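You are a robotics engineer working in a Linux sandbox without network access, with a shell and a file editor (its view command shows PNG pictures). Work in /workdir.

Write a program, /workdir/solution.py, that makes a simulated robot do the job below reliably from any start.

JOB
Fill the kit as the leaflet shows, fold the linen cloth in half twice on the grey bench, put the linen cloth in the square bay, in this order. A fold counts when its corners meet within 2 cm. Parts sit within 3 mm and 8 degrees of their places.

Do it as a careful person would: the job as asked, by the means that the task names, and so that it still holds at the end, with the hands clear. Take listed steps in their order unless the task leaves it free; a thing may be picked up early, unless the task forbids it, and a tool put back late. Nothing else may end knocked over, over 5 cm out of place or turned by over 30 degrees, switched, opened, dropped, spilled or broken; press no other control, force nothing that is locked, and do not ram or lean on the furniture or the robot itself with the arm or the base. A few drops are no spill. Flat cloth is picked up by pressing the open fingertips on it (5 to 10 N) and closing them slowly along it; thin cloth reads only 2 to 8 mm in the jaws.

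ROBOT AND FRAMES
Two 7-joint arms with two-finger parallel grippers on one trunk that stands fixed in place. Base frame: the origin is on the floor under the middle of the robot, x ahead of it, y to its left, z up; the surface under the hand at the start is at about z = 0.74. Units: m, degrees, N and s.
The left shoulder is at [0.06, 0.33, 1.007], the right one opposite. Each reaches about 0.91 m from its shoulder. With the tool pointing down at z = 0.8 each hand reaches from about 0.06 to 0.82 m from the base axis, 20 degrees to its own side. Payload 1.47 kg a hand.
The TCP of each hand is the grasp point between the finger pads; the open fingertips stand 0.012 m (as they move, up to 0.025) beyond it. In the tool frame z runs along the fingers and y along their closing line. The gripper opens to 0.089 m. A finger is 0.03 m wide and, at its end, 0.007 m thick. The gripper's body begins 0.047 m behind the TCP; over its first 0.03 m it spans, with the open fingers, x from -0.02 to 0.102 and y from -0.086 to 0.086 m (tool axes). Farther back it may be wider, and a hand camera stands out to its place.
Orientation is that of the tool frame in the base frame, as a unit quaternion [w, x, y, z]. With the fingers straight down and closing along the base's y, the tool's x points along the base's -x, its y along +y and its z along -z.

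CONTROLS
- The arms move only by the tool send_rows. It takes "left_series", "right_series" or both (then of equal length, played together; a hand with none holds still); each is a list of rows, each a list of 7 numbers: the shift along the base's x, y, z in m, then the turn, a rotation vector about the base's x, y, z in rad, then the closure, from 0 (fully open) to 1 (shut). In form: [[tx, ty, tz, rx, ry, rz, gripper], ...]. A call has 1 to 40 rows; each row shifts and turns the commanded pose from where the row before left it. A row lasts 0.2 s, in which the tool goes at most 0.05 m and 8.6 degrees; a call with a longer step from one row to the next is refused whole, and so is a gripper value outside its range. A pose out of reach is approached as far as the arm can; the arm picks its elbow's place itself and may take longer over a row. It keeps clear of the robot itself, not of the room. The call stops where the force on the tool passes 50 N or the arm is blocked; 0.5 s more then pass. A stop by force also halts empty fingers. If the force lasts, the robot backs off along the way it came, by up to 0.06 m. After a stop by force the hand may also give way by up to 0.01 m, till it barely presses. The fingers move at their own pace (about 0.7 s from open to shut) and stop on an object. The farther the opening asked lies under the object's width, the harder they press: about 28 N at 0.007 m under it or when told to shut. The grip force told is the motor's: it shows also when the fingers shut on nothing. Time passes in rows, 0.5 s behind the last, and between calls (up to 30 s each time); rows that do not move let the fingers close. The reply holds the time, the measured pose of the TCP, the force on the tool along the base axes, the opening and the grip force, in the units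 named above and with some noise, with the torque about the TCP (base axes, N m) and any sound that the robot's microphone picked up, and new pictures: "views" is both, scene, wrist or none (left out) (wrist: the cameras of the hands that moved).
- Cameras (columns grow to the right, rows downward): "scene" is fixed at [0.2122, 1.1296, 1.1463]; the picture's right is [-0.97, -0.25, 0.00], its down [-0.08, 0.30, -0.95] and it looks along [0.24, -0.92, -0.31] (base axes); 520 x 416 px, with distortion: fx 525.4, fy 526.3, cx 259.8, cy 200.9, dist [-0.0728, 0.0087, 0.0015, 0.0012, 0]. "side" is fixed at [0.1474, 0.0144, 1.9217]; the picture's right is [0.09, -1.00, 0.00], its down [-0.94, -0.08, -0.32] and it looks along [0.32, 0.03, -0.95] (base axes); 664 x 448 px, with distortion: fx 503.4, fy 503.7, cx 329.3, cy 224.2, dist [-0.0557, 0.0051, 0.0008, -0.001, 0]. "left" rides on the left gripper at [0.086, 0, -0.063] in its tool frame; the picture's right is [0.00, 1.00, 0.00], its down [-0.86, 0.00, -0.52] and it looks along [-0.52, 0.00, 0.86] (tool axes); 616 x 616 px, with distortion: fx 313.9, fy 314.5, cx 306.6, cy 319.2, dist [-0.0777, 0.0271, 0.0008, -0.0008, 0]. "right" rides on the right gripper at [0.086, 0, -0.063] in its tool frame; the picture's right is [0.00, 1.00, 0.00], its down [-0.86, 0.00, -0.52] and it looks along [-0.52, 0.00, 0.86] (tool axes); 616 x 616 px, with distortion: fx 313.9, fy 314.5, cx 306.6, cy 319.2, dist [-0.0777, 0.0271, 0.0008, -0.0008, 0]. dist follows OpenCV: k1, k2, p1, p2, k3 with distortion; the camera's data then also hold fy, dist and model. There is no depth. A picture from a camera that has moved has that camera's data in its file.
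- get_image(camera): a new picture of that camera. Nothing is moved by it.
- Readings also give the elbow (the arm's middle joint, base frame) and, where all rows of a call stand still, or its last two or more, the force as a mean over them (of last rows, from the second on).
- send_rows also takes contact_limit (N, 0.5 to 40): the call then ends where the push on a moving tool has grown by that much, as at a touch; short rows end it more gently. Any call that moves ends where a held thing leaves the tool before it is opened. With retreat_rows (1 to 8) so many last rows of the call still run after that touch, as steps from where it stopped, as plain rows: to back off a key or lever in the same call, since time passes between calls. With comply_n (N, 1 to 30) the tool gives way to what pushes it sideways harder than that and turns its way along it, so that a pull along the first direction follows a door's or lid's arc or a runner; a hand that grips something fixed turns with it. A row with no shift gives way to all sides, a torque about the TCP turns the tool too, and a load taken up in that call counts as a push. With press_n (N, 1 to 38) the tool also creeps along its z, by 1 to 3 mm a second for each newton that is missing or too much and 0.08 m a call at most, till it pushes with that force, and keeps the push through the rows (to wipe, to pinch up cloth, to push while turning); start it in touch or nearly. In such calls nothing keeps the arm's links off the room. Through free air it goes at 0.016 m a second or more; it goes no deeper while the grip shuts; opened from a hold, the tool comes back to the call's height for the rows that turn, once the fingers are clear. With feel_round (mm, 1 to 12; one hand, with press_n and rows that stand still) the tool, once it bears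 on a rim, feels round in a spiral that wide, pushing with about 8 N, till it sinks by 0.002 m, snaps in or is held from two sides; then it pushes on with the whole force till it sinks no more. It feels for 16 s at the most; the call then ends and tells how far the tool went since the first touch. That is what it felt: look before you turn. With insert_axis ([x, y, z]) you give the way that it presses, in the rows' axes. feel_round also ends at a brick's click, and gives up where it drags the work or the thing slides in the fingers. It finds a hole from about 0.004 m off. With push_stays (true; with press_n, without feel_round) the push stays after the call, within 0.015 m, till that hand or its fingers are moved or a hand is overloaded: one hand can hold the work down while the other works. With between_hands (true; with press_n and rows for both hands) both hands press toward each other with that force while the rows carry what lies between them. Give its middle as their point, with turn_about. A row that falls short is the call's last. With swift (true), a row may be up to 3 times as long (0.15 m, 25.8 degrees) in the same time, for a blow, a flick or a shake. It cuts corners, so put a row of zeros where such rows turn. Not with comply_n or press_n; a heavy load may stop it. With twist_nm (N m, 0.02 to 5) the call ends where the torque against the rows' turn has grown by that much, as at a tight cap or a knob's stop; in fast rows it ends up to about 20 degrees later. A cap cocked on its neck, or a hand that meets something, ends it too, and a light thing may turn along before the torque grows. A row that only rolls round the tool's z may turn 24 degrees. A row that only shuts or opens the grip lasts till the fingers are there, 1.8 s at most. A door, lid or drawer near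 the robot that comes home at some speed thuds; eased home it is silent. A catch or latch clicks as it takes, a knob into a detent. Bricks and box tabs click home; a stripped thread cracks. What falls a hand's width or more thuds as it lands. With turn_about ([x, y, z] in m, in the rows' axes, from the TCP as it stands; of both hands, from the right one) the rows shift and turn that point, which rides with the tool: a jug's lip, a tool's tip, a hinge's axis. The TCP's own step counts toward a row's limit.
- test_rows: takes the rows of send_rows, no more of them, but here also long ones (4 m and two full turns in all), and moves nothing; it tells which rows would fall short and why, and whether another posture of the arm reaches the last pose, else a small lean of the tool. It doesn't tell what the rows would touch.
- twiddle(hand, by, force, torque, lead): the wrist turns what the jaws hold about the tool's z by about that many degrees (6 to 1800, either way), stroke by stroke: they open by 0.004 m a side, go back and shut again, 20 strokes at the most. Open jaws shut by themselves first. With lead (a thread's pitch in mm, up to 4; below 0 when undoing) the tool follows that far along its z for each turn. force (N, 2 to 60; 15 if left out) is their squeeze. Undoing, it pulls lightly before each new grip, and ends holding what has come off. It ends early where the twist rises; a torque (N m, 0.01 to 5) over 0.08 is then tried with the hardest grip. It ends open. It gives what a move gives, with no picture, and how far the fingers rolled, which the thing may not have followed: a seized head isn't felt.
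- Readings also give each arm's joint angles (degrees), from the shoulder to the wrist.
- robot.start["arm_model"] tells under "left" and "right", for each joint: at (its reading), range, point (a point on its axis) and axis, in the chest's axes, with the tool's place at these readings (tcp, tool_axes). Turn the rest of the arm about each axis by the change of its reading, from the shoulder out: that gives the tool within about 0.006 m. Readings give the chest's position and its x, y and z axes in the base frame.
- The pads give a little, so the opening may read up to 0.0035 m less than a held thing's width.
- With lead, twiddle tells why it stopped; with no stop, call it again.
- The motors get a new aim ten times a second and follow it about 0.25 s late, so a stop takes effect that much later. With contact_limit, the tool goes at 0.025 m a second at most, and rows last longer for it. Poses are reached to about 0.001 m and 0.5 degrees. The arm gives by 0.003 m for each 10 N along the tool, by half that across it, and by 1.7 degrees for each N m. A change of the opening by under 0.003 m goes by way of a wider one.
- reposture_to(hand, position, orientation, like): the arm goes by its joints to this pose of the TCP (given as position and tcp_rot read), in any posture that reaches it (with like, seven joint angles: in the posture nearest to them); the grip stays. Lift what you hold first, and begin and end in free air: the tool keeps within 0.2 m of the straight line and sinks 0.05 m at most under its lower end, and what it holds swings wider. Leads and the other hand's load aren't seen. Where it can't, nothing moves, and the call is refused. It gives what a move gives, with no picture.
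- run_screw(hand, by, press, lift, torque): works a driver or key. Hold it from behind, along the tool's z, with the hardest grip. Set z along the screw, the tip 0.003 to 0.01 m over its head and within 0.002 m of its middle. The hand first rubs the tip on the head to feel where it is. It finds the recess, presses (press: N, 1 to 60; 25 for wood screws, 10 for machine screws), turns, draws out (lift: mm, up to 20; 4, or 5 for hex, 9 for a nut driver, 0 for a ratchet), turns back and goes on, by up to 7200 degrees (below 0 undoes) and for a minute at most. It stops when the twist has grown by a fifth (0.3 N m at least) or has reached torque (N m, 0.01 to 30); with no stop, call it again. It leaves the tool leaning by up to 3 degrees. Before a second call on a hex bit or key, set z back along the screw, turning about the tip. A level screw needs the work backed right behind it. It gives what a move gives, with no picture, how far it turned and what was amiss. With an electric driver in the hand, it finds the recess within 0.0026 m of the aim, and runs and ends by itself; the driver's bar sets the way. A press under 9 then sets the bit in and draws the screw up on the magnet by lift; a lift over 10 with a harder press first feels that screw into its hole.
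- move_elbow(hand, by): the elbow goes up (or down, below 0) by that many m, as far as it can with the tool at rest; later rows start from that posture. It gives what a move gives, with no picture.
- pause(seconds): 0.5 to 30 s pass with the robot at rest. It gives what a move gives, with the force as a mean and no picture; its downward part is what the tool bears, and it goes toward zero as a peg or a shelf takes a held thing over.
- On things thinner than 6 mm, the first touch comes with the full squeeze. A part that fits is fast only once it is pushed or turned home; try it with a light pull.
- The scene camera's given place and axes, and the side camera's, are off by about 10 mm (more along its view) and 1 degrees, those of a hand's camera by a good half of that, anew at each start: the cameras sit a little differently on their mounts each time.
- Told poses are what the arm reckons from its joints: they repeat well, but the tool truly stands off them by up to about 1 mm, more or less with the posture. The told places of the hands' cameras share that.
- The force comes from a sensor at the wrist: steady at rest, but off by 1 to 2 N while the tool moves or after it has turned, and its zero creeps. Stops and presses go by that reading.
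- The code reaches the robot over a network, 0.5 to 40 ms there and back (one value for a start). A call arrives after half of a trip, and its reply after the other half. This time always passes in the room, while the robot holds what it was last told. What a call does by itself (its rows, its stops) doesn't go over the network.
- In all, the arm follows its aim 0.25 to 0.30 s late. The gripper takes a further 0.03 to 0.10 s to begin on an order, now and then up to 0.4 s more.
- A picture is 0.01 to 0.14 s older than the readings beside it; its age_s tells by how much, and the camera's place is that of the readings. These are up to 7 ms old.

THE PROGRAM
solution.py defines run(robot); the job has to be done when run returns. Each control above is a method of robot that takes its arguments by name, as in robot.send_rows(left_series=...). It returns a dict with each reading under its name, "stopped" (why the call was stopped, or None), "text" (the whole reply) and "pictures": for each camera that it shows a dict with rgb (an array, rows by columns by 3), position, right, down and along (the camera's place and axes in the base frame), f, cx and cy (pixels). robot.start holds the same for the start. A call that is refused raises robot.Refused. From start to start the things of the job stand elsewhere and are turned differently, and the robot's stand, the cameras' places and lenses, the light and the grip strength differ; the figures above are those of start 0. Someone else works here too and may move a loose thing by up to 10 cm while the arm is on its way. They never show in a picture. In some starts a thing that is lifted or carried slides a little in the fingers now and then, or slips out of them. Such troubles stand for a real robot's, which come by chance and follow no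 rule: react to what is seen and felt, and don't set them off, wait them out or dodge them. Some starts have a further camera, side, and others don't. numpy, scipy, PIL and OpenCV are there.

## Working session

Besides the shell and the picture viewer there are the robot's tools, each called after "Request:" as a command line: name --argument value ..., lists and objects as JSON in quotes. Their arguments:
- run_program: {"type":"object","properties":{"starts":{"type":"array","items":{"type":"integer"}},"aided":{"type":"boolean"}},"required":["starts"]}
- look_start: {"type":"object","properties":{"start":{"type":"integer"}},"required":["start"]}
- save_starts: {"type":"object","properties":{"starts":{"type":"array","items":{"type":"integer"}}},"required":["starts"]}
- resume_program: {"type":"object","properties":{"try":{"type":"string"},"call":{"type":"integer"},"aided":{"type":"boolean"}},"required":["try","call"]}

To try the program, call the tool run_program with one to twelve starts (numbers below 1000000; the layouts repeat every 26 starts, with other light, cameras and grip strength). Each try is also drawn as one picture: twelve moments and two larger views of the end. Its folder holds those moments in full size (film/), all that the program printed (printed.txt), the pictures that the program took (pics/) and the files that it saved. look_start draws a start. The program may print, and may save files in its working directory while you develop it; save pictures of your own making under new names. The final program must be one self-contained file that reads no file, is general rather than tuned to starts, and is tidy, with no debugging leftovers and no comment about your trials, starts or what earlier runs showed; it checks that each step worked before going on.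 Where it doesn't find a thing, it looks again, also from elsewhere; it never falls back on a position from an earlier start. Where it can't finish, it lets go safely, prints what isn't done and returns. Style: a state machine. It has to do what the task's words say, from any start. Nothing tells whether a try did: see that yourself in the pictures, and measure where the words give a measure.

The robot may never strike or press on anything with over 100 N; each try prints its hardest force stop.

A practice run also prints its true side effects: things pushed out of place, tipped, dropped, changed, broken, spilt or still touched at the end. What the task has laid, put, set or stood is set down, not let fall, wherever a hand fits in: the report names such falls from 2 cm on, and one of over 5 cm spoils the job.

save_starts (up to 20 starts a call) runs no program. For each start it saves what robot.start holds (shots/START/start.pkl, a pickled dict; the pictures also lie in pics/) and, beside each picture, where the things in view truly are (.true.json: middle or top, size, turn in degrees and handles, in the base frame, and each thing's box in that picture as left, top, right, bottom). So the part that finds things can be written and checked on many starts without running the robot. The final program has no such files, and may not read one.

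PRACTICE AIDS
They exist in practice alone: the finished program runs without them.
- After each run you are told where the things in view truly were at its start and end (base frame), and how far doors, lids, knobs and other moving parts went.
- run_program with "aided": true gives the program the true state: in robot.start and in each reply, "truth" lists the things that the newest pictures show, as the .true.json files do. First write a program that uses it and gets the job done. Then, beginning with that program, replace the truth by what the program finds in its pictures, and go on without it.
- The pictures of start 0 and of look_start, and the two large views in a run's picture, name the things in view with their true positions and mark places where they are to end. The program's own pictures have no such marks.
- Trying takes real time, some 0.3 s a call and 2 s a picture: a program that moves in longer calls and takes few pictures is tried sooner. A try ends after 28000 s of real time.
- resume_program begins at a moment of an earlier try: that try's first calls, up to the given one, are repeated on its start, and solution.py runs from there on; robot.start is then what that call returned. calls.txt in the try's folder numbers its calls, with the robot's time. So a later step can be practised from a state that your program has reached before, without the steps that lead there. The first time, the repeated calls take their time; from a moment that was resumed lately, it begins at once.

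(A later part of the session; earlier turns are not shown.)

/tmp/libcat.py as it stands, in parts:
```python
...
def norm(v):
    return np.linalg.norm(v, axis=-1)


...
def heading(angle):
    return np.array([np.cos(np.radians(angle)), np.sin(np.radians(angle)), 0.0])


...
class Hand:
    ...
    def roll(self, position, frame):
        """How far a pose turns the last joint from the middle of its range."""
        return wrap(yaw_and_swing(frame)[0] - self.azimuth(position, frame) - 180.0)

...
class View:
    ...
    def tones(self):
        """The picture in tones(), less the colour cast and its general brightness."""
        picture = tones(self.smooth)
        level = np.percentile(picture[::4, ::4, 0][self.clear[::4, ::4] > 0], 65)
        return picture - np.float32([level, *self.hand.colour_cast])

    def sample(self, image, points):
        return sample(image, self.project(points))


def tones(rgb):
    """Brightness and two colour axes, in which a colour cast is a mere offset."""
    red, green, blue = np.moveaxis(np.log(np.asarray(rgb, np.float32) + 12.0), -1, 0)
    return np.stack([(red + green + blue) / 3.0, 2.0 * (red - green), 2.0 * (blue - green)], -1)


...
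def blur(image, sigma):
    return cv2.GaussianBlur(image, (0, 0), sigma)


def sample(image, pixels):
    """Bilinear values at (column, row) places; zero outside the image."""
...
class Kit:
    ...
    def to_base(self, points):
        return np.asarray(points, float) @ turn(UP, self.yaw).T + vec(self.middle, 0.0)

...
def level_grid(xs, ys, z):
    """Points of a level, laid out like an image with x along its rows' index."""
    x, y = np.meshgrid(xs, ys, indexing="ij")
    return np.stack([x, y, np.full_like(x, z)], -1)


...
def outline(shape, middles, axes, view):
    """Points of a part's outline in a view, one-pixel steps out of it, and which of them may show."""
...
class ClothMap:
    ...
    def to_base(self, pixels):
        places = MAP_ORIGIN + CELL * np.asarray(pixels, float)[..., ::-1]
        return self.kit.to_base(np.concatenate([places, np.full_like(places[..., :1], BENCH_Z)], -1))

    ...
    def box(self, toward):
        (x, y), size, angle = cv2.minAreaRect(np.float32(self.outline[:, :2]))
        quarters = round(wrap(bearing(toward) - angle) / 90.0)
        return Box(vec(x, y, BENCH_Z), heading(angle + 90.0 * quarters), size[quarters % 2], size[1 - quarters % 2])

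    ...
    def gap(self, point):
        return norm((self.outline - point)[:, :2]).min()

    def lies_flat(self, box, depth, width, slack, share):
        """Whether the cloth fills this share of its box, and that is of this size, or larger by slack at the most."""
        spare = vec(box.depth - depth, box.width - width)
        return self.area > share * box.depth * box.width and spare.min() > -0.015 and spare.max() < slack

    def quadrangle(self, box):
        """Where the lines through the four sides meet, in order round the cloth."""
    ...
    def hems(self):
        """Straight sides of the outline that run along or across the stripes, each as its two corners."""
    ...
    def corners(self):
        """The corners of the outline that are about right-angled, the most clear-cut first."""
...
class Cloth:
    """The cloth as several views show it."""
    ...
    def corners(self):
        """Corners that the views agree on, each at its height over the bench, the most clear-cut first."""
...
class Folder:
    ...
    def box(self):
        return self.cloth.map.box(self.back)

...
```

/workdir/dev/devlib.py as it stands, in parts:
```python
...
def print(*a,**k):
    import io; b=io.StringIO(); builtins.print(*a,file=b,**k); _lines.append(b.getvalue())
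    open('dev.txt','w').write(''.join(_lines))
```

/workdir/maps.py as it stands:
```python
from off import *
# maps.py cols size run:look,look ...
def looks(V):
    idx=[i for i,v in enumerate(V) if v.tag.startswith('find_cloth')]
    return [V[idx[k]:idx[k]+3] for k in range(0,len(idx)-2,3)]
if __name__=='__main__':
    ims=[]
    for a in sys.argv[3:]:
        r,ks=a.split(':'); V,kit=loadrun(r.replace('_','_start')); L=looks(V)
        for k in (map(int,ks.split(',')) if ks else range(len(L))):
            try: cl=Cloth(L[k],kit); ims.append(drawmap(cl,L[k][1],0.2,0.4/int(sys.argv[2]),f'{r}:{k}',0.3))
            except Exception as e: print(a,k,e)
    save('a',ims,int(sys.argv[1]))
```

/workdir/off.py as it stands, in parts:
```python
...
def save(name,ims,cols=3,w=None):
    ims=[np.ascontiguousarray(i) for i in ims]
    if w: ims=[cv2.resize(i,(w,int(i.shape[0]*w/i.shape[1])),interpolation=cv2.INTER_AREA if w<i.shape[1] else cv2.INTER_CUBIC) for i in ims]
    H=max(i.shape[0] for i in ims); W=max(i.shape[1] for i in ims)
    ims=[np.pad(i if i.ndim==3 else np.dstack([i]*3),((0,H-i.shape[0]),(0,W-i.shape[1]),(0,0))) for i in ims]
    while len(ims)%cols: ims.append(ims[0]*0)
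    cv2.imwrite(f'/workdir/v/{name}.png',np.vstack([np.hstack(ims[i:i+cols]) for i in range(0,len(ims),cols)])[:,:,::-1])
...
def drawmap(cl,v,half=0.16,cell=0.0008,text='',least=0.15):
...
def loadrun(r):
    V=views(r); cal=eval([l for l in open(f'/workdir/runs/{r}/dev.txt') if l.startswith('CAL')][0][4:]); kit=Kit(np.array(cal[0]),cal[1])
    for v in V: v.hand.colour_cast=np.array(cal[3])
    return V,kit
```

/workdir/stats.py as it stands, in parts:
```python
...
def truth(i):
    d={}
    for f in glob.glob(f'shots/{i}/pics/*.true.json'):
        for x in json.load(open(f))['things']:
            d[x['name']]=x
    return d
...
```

View /workdir/v/a.png

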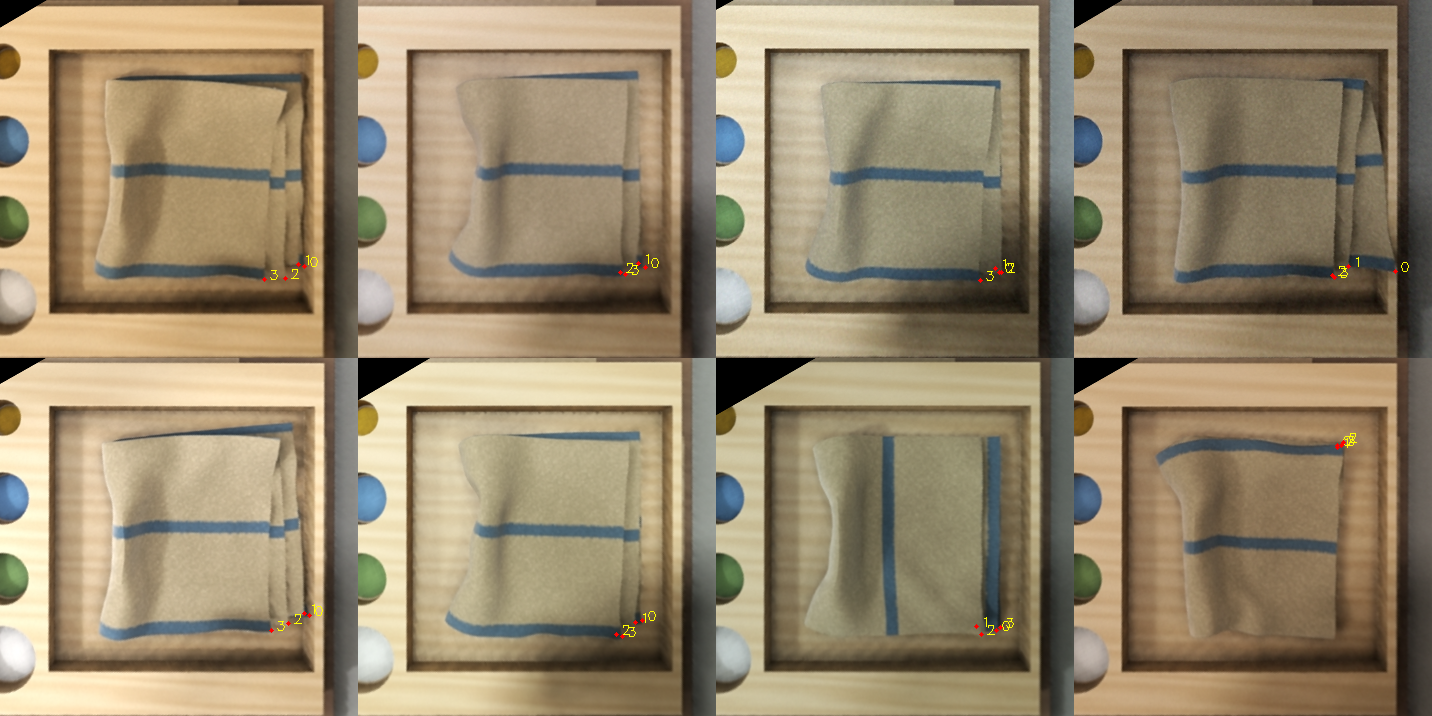

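```bash
cd /workdir; W=125 ./st 105 | grep -v -e '^   [0-9.]* z' | head -230
```

```text
== 105_start0
  a0.22 209x130 f0.59
39 open_cloth
   try c3:20 c0:25 
   c2.5 b180 jaw 2.0 0.0
   jaw 2.0 0.0 z0.77
OPEN_CLOTH: the cloth is not in the fingers
68 recover_cloth
  a0.25 207x135 f0.64
89 open_cloth
   try c1:65 c0:24 
   c2.2 b180 jaw 2.0 2.0
   span 235 jaw 2.0 2.0
  a0.67 219x274 f0.81
172 open_cloth
   try c1:77 c0:52 
   c1.3 b180 jaw 2.5 2.5
   span 225 jaw 2.5 2.5
  a0.68 211x307 f0.76
258 give_up
END 258
== 105_start3
  a0.15 84x212 f0.61
38 open_cloth
   try c3:20 c0:26 
   c1.1 b-180 jaw 2.1 2.1
   span 235 jaw 1.8 2.1
  a1.00 275x276 f0.97 skew 8 true 12 err 4,7,3,14
114 square_cloth
  a1.01 273x276 f0.97 skew -4 true 2 err 3,4,4,15
149 fold_once
   c0.0 b-180 jaw 2.1 2.4
  a0.44 143x240 f0.93 STRIP 01 al -2 bk 3 23 al 1 bk 1 z 4,4,40,39
229 fold_twice
   bite 2.1 at -20,-170 dir -89 len 251
  a0.26 139x143 f0.97 PACKET S17 b 6,3,-2,-6 s -2,-5,4,2 z 1,2,7,12
268 stow_cloth
END 308
== 105_start7
  a0.28 226x150 f0.60
38 open_cloth
   try c3:23 c0:21 
   c2.0 b-180 jaw 1.8 3.2
   span 211 jaw 1.8 2.1
  a1.00 277x277 f0.95 skew 12 true 18 err 3,5,2,15
117 square_cloth
  a1.01 275x275 f0.97 skew -3 true 7 err 3,4,3,16
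153 square_cloth
  a1.01 274x276 f0.97 skew -3 true 7 err 3,4,3,16
191 fold_once
   c0.0 b-180 jaw 2.1 2.1
  a0.44 142x240 f0.94 STRIP 01 al -3 bk 4 23 al -1 bk 0 z 3,3,43,39
260 fold_twice
   bite 2.1 at -20,-170 dir -90 len 251
  a0.26 138x143 f0.97 PACKET S16 b 6,3,-3,-6 s -1,-4,3,2 z 2,3,1,12
297 stow_cloth
END 332
== 105_start10
  a0.25 180x151 f0.68
39 open_cloth
   try c3:21 c0:22 
   c1.4 b180 jaw 4.1 2.4
   span 235 jaw 1.5 2.0
  a0.99 275x273 f0.96 skew 4 true 11 err 13,5,2,5
121 square_cloth
  a1.01 276x274 f0.97 skew -3 true 6 err 11,6,4,5
161 square_cloth
  a1.01 276x275 f0.98 skew -4 true 5 err 11,6,5,5
197 fold_once
   c0.0 b180 jaw 2.0 2.0
  a0.44 142x238 f0.94 STRIP 01 al -4 bk 4 23 al 2 bk 1 z 1,4,37,32
276 fold_twice
   bite 2.0 at -18,-170 dir -90 len 249
  a0.27 139x145 f0.96 PACKET S15 b 2,-2,5,-6 s 0,-3,-2,6 z 0,1,1,5
313 stow_cloth
END 348
== 105_start11
  a0.20 233x122 f0.52
39 open_cloth
   try c3:22 c0:25 
   c2.2 b180 jaw 3.2 2.1
   span 225 jaw 2.1 2.1
  a0.98 274x276 f0.94 skew 5 true 14 err 9,4,2,15
124 square_cloth
  a0.99 272x277 f0.95 skew -4 true 7 err 10,4,2,16
162 fold_once
   c0.0 b180 jaw 2.3 2.1
  a0.44 144x240 f0.93 STRIP 01 al -3 bk 3 23 al 2 bk -1 z 4,5,36,35
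235 fold_twice
   bite 2.1 at -20,-170 dir -89 len 251
  a0.26 138x144 f0.97 PACKET S19 b 6,3,-2,-7 s 0,-3,3,0 z 3,4,7,16
273 stow_cloth
END 307
== 105_start12
  a0.26 181x151 f0.68
39 open_cloth
   try c3:20 c0:23 
   c1.1 b180 jaw 2.0 2.0
   span 235 jaw 2.0 2.0
  a1.01 280x273 f0.96 skew 9 true 13 err 10,8,4,18
120 square_cloth
  a1.00 276x275 f0.96 skew -8 true 1 err 7,4,6,19
159 fold_once
   c0.0 b180 jaw 2.0 2.0
  a0.43 142x236 f0.93 STRIP 01 al 0 bk 3 23 al -2 bk 1 z 5,5,38,30
239 fold_twice
   bite 2.0 at -22,-170 dir -90 len 247
  a0.26 139x143 f0.97 PACKET S14 b 1,1,1,-4 s 0,-3,2,0 z 0,1,1,13
278 stow_cloth
END 313
== 105_start17
SIGHT_RIGHT: the kit does not show
  a0.21 213x110 f0.65
44 open_cloth
   try c3:23 c0:24 
   c1.5 b180 jaw 2.0 6.8
   span 210 jaw 2.0 3.2
  a0.82 263x267 f0.85
121 open_cloth
   try c1:21 c0:23 none
   try c2:26 c3:29 
   c2.4 b180 jaw 2.0 2.0
   span 226 jaw 2.0 1.6
  a0.97 284x269 f0.93 skew 11 true 27 err 15,4,10,33
203 fold_once
   c0.0 b180 jaw 2.0 2.8
  a0.43 144x247 f0.88 STRIP 03 al -17 bk 6 12 al -3 bk -1 z 18,40,42,0
279 fold_twice
   bite 2.0 at -15,-170 dir -90 len 244
  a0.27 150x147 f0.88 PACKET S38 b 20,-15,-14,8 s -3,8,8,-14 z 9,0,1,0
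318 open_cloth
END 318
== 105_start19
  a0.26 151x217 f0.59
48 open_cloth
   try c3:18 c0:28 
   c1.1 b-180 jaw 2.0 2.0
   span 228 jaw 2.0 2.0
  a1.01 275x278 f0.96 skew 11 true 14 err 4,6,2,15
132 square_cloth
  a0.99 269x277 f0.97 skew -9 true -0 err 5,5,3,16
172 fold_once
   c0.0 b-180 jaw 2.0 2.0
  a0.45 146x251 f0.89 STRIP 01 al 0 bk 4 23 al -7 bk 1 z 4,4,43,38
252 fold_twice
   bite 2.0 at -38,-170 dir -86 len 255
  a0.27 141x147 f0.96 PACKET S21 b 6,7,-5,-7 s -3,-6,5,4 z 0,1,1,13
291 stow_cloth
END 325
== 105_start21
  a0.27 230x141 f0.61
39 open_cloth
   try c3:21 c0:20 
   c1.1 b180 jaw 2.0 1.6
   span 196 jaw 2.0 1.6
  a0.78 262x262 f0.83
116 open_cloth
   try c2:24 c3:27 
   c2.1 b180 jaw 2.0 2.0
   span 226 jaw 2.0 2.0
  a0.95 272x278 f0.92 skew 21 true 13 err 6,6,19,18
200 square_cloth
  a0.97 275x275 f0.94 skew 8 true 5 err 6,7,17,18
235 fold_once
   c0.0 b180 jaw 2.0 2.0
  a0.44 143x240 f0.93 STRIP 03 al -5 bk -5 12 al -9 bk 0 z 6,41,25,2
309 fold_twice
   bite 2.0 at -23,-170 dir -89 len 249
  a0.26 138x143 f0.97 PACKET S25 b 8,-5,-7,3 s 0,-2,-2,4 z 0,2,20,0
352 stow_cloth
END 386
== 105_start23
  a0.25 123x220 f0.67
38 open_cloth
   try c3:22 c0:24 
   c1.6 b12 jaw 1.9 1.6
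   span 186 jaw 1.9 1.6
  a0.86 279x259 f0.86
110 open_cloth
   try c3:24 c2:27 none
   try c3:22 c0:26 
   c1.6 b12 jaw 1.9 1.9
   span 212 jaw 1.9 1.9
  a0.94 267x276 f0.93 skew 14 true 17 err 26,23,3,13
188 square_cloth
  a0.99 270x276 f0.97 skew -3 true 2 err 28,21,4,5
227 fold_once
   c2.4 b-0 jaw 1.9 1.9
  a0.44 143x232 f0.97 STRIP 23 al -2 bk 1 01 al 2 bk 4 z 0,1,38,37
299 fold_twice
   bite 1.9 at 12,-170 dir -90 len 250
  a0.25 137x140 f0.97 PACKET S13 b 2,1,3,-5 s 0,3,-1,-3 z 0,1,11,11
338 stow_cloth
END 379
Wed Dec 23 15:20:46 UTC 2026
```

```bash
cd /workdir; sed -n 80,140p off.py; ./py maps.py 4 380 105_3:1,2,3,4 105_17:2,3,4 105_21:3 105_0:0,1,2,3
```

```text
            cv2.circle(im,p,2,(255,0,0),-1); cv2.putText(im,str(i),(p[0]+5,p[1]),0,0.45,(255,255,0),1)
    return im

def kit_of(run):
    for v in views(run):
        if 'class kit' in v.truth: return Kit(np.array(v.truth['class kit']['centre'][:2]),0.0)
def drawmap(cl,v,half=0.16,cell=0.0008,text='',least=0.15):
    m=cl.map; c=m.middle; im=top(v,c,half,cell); f=lambda r:(int(round((c[1]+half-r[1])/cell)),int(round((c[0]+half-r[0])/cell)))
    for q in m.outline[::3]: cv2.circle(im,f(q),0,(0,255,0),-1)
    for k in cl.corners:
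        if k.score>least:
            col=(0,255,255) if k.striped else (255,0,255)
            for e in k.edges: cv2.line(im,f(k.tip),f(k.tip+0.015*e),col,1)
            cv2.putText(im,f'{k.score*100:.0f}/{(k.tip[2]-BENCH_Z)*1000:.0f}',f(k.tip-0.014*k.inward+[-0.004,0.02,0]),0,0.45,col,1)
    cv2.putText(im,text,(5,20),0,0.6,(255,255,0),2)
    return im
def pplan(p,kit):
    d=lambda s:tuple(s.attitude.tolist())
    c=p.course
    return 'none' if c is None else f"cost {p.cost:.1f} back {bearing(c.back):.0f} n{len(c.path)} c{c.cost:.1f} end {kit.from_base(c.path[-2])[:2].round(2)} {[(d(a),d(b)) for a,b in zip(p.takes,p.carries)]}"

def loadrun(r):
    V=views(r); cal=eval([l for l in open(f'/workdir/runs/{r}/dev.txt') if l.startswith('CAL')][0][4:]); kit=Kit(np.array(cal[0]),cal[1])
    for v in V: v.hand.colour_cast=np.array(cal[3])
    return V,kit
```

View /workdir/v/a.png

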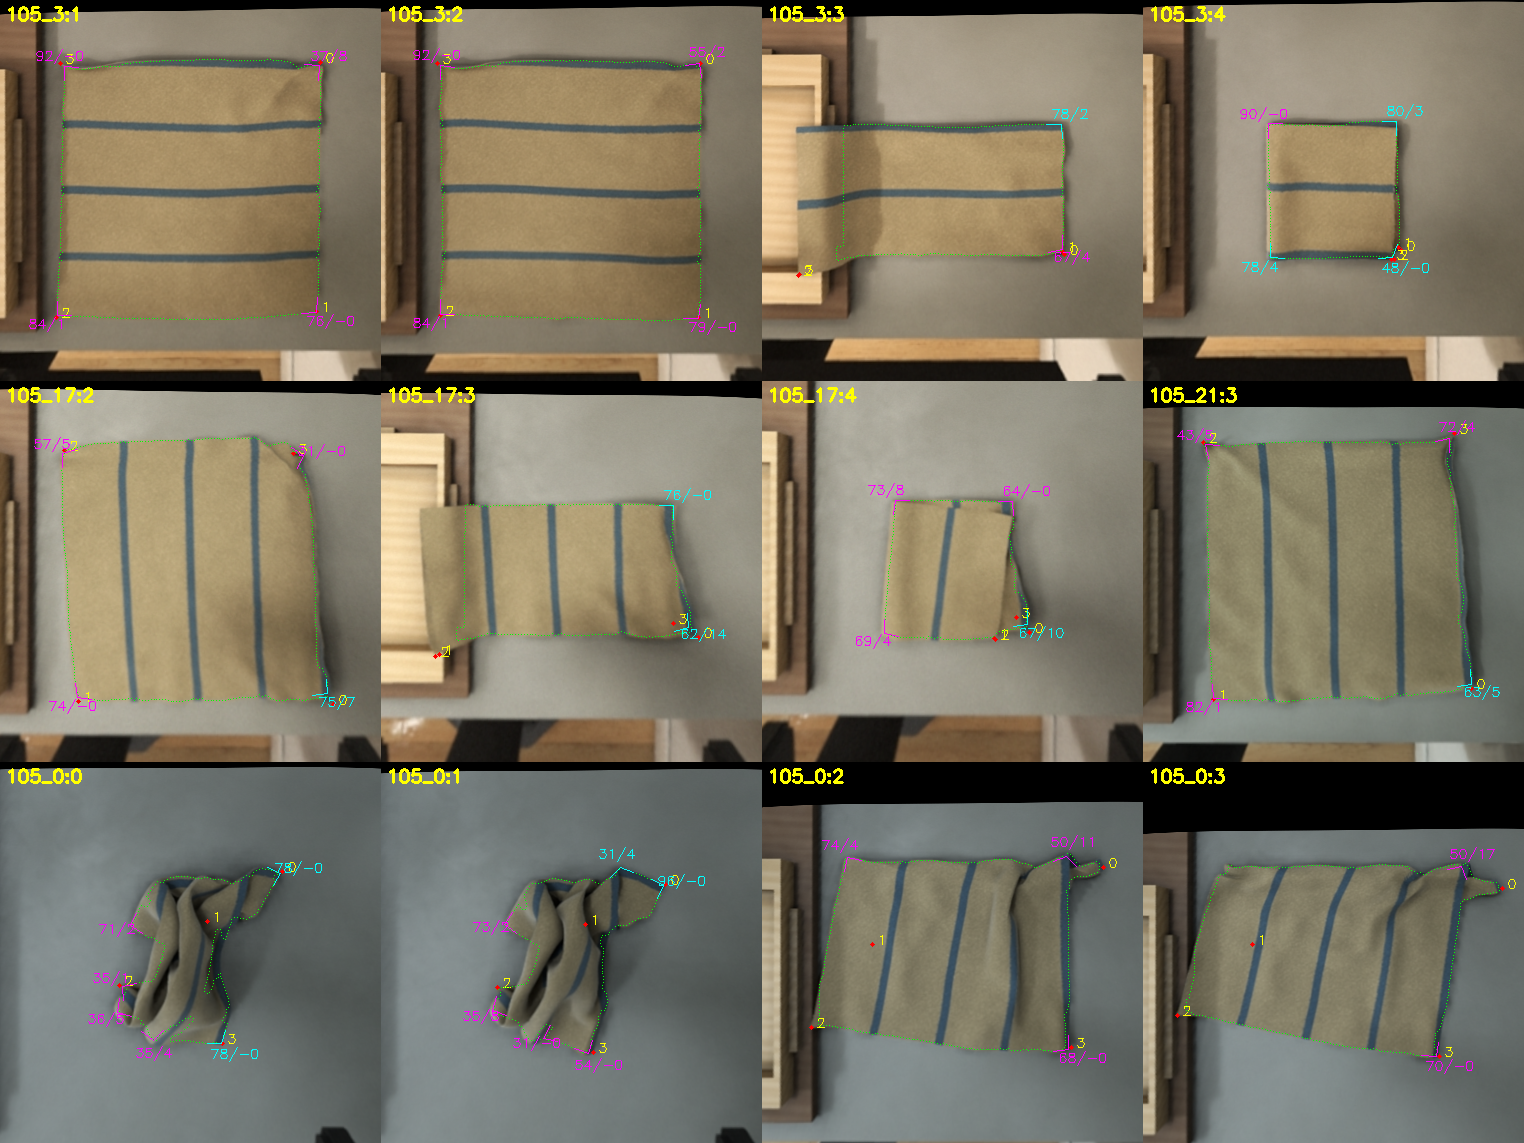

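```bash
cd /workdir; cat > /tmp/o.py <<'E'
from off import *
from maps import looks
import glob
mm=lambda x: np.round(np.asarray(x)*1000).astype(int).tolist()
for r in sorted(glob.glob('runs/10[45]_start*')):
    r=r[5:]
    try: V,kit=loadrun(r)
    except Exception: continue
    for k,L in enumerate(looks(V)):
        try: cl=Cloth(L,kit)
        except Trouble: continue
        m=cl.map; b=m.box(heading(180)); C=np.array(L[-1].truth['linen cloth']['own_corners'])
        if m.area>0.88*0.27**2:
            Q=m.quadrangle(b); Q=Q[[norm(Q-c).argmin() for c in C]]
            print(r,k,f'a{m.area/.27**2:.2f}',m.lies_flat(b,.27,.27,.03,.87),'gap',mm([m.gap(q) for q in Q]),'xy',mm(norm((Q-C)[:,:2])),'z',mm(C[:,2]-.741),'sides',mm(norm(Q-np.roll(Q,-1,0))))
V,kit=loadrun('105_start0')
for L in looks(V)[1:]:
    cl=Cloth(L,kit); C=np.array(L[-1].truth['linen cloth']['own_corners']); nm=lambda p:f'c{norm(C-p).argmin()}:{norm(C-p).min()*1000:.0f}'
    print([(nm(c.tip),round(c.score,2),c.striped) for c in cl.corners[:6]]); print([(nm(a.tip),nm(b.tip),round(a.score*b.score,2)) for a,b in cl.map.hems()])
E
./py /tmp/o.py
```

```text
104_start0 9 a0.97 True gap [4, 4, 5, 1] xy [14, 4, 5, 7] z [7, 0, 0, 16] sides [255, 272, 260, 276]
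104_start10 1 a1.00 True gap [2, 7, 1, 10] xy [7, 5, 3, 16] z [1, 0, 0, 6] sides [264, 272, 275, 264]
104_start11 7 a0.99 True gap [4, 3, 15, 2] xy [7, 7, 16, 6] z [9, 12, 11, 11] sides [266, 270, 270, 274]
104_start11 8 a0.97 True gap [2, 4, 13, 3] xy [5, 8, 12, 8] z [7, 12, 12, 11] sides [249, 269, 271, 274]
104_start11 9 a1.00 True gap [1, 4, 14, 1] xy [4, 7, 13, 6] z [8, 12, 11, 11] sides [262, 275, 271, 274]
104_start15 3 a1.00 True gap [1, 2, 22, 6] xy [2, 5, 21, 8] z [6, 12, 21, 4] sides [263, 275, 277, 273]
104_start15 4 a1.00 True gap [1, 2, 13, 8] xy [3, 4, 9, 9] z [6, 12, 6, 4] sides [255, 272, 280, 276]
104_start15 5 a1.01 True gap [2, 2, 13, 7] xy [1, 4, 10, 8] z [7, 12, 4, 4] sides [259, 275, 281, 273]
104_start17 3 a0.96 True gap [0, 7, 3, 2] xy [2, 6, 3, 1] z [12, 3, 0, 12] sides [257, 275, 258, 267]
104_start19 4 a1.01 True gap [10, 4, 6, 9] xy [8, 2, 7, 10] z [14, 1, 1, 13] sides [273, 274, 276, 267]
104_start20 2 a0.99 True gap [7, 7, 3, 6] xy [3, 7, 1, 6] z [0, 0, 0, 16] sides [275, 273, 265, 265]
104_start20 3 a1.01 True gap [4, 7, 1, 10] xy [2, 7, 2, 10] z [0, 0, 0, 17] sides [276, 271, 265, 273]
104_start3 1 a0.96 True gap [1, 8, 1, 2] xy [10, 6, 3, 8] z [0, 0, 0, 13] sides [258, 274, 258, 267]
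104_start3 8 a0.95 True gap [6, 22, 8, 2] xy [9, 34, 15, 3] z [13, 15, 8, 15] sides [278, 253, 257, 262]
104_start4 1 a0.96 True gap [2, 10, 3, 3] xy [17, 10, 1, 7] z [0, 0, 0, 13] sides [263, 277, 261, 253]
104_start8 1 a1.00 True gap [2, 8, 2, 10] xy [5, 5, 2, 26] z [7, 0, 0, 16] sides [278, 275, 256, 270]
104_start8 2 a0.98 True gap [2, 5, 2, 16] xy [3, 4, 6, 31] z [6, 0, 0, 16] sides [270, 269, 257, 270]
104_start8 3 a1.00 True gap [0, 4, 0, 15] xy [4, 2, 4, 28] z [7, 0, 0, 16] sides [273, 274, 260, 271]
105_start10 1 a0.99 True gap [1, 6, 2, 1] xy [11, 5, 1, 1] z [6, 0, 0, 4] sides [262, 273, 275, 261]
105_start10 2 a1.01 True gap [1, 7, 0, 2] xy [8, 6, 4, 1] z [6, 0, 0, 4] sides [266, 271, 276, 272]
105_start10 3 a1.01 True gap [0, 6, 0, 3] xy [8, 5, 5, 2] z [6, 0, 0, 4] sides [267, 272, 275, 272]
105_start11 1 a0.98 True gap [2, 6, 3, 1] xy [8, 4, 2, 5] z [2, 0, 0, 13] sides [264, 277, 258, 265]
105_start11 2 a0.99 True gap [2, 6, 0, 2] xy [9, 4, 2, 6] z [2, 0, 0, 14] sides [263, 275, 258, 272]
105_start12 1 a1.01 True gap [12, 8, 1, 8] xy [10, 8, 2, 9] z [0, 0, 2, 14] sides [278, 269, 269, 272]
105_start12 2 a1.00 True gap [8, 5, 2, 11] xy [7, 4, 5, 11] z [0, 0, 2, 15] sides [273, 267, 267, 273]
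105_start17 2 a0.97 True gap [1, 5, 11, 19] xy [8, 4, 10, 28] z [11, 0, 0, 17] sides [258, 271, 262, 276]
105_start19 2 a1.01 True gap [3, 7, 2, 1] xy [2, 6, 2, 2] z [3, 0, 0, 14] sides [272, 274, 265, 274]
105_start19 3 a0.99 True gap [1, 6, 2, 3] xy [3, 5, 3, 4] z [3, 0, 0, 14] sides [267, 271, 261, 273]
105_start21 2 a0.95 True gap [7, 5, 3, 3] xy [6, 5, 9, 13] z [0, 2, 16, 12] sides [272, 267, 254, 263]
105_start21 3 a0.97 True gap [5, 5, 1, 3] xy [5, 6, 5, 4] z [0, 2, 15, 16] sides [272, 272, 253, 266]
105_start23 2 a0.94 True gap [16, 16, 0, 8] xy [23, 23, 3, 13] z [12, 0, 0, 2] sides [269, 274, 249, 259]
105_start23 3 a0.99 True gap [14, 15, 2, 4] xy [23, 21, 4, 3] z [15, 0, 0, 2] sides [269, 273, 262, 272]
105_start3 1 a1.00 True gap [8, 8, 2, 2] xy [4, 7, 3, 2] z [0, 0, 0, 13] sides [273, 272, 267, 270]
105_start3 2 a1.01 True gap [6, 5, 1, 4] xy [3, 4, 3, 5] z [0, 0, 0, 13] sides [273, 271, 266, 274]
105_start7 1 a1.00 True gap [2, 6, 1, 5] xy [3, 5, 2, 4] z [0, 0, 0, 13] sides [273, 275, 263, 267]
105_start7 2 a1.01 True gap [3, 6, 1, 8] xy [2, 4, 3, 7] z [0, 0, 0, 14] sides [274, 271, 264, 274]
105_start7 3 a1.01 True gap [2, 6, 1, 8] xy [3, 4, 3, 7] z [0, 0, 0, 14] sides [273, 272, 265, 274]
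[('c0:2', np.float64(0.96), np.True_), ('c2:66', np.float64(0.73), np.False_), ('c3:7', np.float64(0.54), np.False_), ('c2:26', np.float64(0.35), np.False_), ('c3:54', np.float64(0.31), np.False_), ('c0:51', np.float64(0.31), np.True_)]
[]
[('c1:95', np.float64(0.74), np.False_), ('c3:7', np.float64(0.68), np.False_), ('c0:40', np.float64(0.5), np.False_), ('c0:9', np.float64(0.25), np.False_), ('c2:15', np.float64(0.09), np.False_)]
[('c0:38', 'c1:94', np.float64(0.16))]
[('c3:5', np.float64(0.7), np.False_), ('c0:46', np.float64(0.5), np.False_), ('c0:9', np.float64(0.2), np.False_), ('c1:82', np.float64(0.18), np.False_)]
[('c0:45', 'c1:86', np.float64(0.12))]
```

```bash
cd /workdir; cat > /tmp/o.py <<'E'
from off import *
from maps import looks
mm=lambda x: np.round(np.asarray(x)*1000).astype(int).tolist()
V,kit=loadrun('105_start0'); ims=[]
for L in looks(V)[2:]:
    cl=Cloth(L,kit); C=np.array(L[-1].truth['linen cloth']['own_corners'])
    hull=cv2.approxPolyDP(cv2.convexHull(np.float32(cl.map.outline[:, :2])), 0.007, True)[:, 0]
    print(mm(hull),mm(C)); 
    ims.append(np.uint8(np.dstack([cl.map.cloth,cl.map.mask*.5,cl.map.shown*.5])*255)[::-1,::-1][200:,130:])
    ims.append(drawmap(cl,L[1],0.2,0.001))
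save('a',ims,4)
E
./py /tmp/o.py
```

```text
[[437, -381], [632, -413], [640, -383], [635, -148], [505, -120], [459, -121], [435, -282]] [[625, -418, 745], [545, -176, 741], [463, -119, 754], [438, -384, 745]]
[[459, -377], [639, -437], [658, -406], [656, -156], [566, -120], [501, -113], [466, -277]] [[630, -440, 749], [573, -181, 741], [503, -113, 759], [456, -377, 744]]
```

View /workdir/v/a.png

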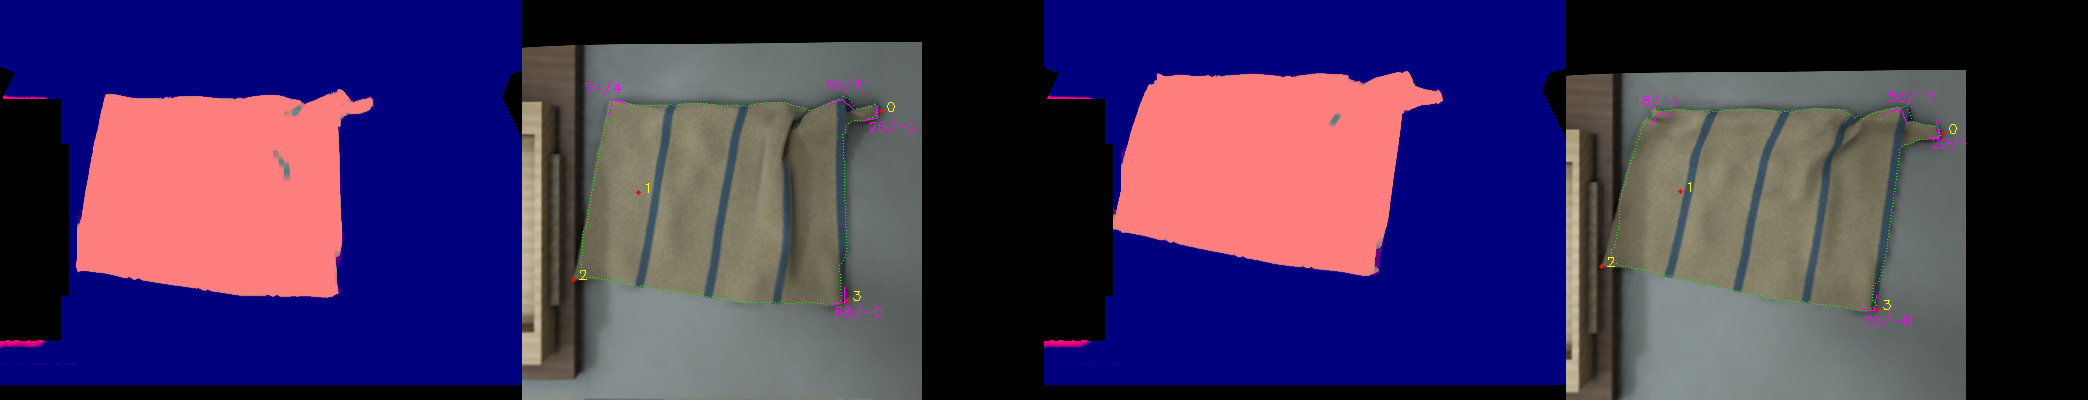

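```bash
cd /workdir; cat > /tmp/bay.py <<'E'
from off import *
ims=[]
for s in (3,7,10,11,12,19,21,23):
    V,kit=loadrun(f'105_start{s}'); V=[v for v in V if v.tag in('empty','check_bay')]
    g=kit.to_base(level_grid(-np.arange(-.125,.125,.001),-0.083-np.arange(-.125,.125,.001),0.762))
    a,b=(v.sample(tones(v.smooth),g) for v in V[-2:]); d=blur(b-a,1.0)
    print(s,np.median(d[:20,40:200],(0,1)),np.median(d[100:160,120:170],(0,1)),np.median(d[60:200,45:55],(0,1)),np.median(d[205:210,60:190],(0,1)))
    ims+= [np.uint8(np.clip(128+300*d[...,0],0,255)),np.uint8(np.clip(128+700*d[...,1],0,255)),np.uint8(np.clip(128+700*d[...,2],0,255))]
save('a',ims,6)
E
./py /tmp/bay.py
```

```text
3 [ 0.0028 -0.0014  0.0007] [-0.2464 -0.0496 -0.0162] [-0.0623  0.0224  0.0059] [-0.1821 -0.0047  0.0359]
7 [-0.0199  0.0002  0.0002] [-0.2533 -0.0334  0.0006] [-0.0624  0.0091 -0.0057] [-0.1442 -0.0041  0.0236]
10 [-0.0856  0.002  -0.0002] [-0.3636 -0.0718 -0.0215] [-0.131   0.0021 -0.0063] [-0.179  -0.0056  0.0197]
11 [-0.0971  0.001  -0.0002] [-0.3615 -0.0621  0.0043] [-0.1623  0.0138  0.0017] [-0.2323 -0.0065  0.0324]
12 [-0.0039 -0.0008 -0.0005] [-0.2438 -0.047   0.0083] [-0.0609  0.0099 -0.0045] [-0.1399 -0.0031  0.0195]
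19 [-0.0011  0.0005 -0.001 ] [-0.2586 -0.0418 -0.0355] [-0.0418  0.0087 -0.003 ] [-0.1389 -0.0031  0.0229]
21 [-0.0672 -0.0033  0.0034] [-0.3645 -0.0469 -0.0019] [-0.1499  0.0186  0.0056] [-0.218  -0.0016  0.0161]
23 [-0.0009  0.0023 -0.0025] [-0.2827 -0.0281  0.0395] [-0.0509  0.0199  0.0064] [-0.1155 -0.0002  0.0194]
```

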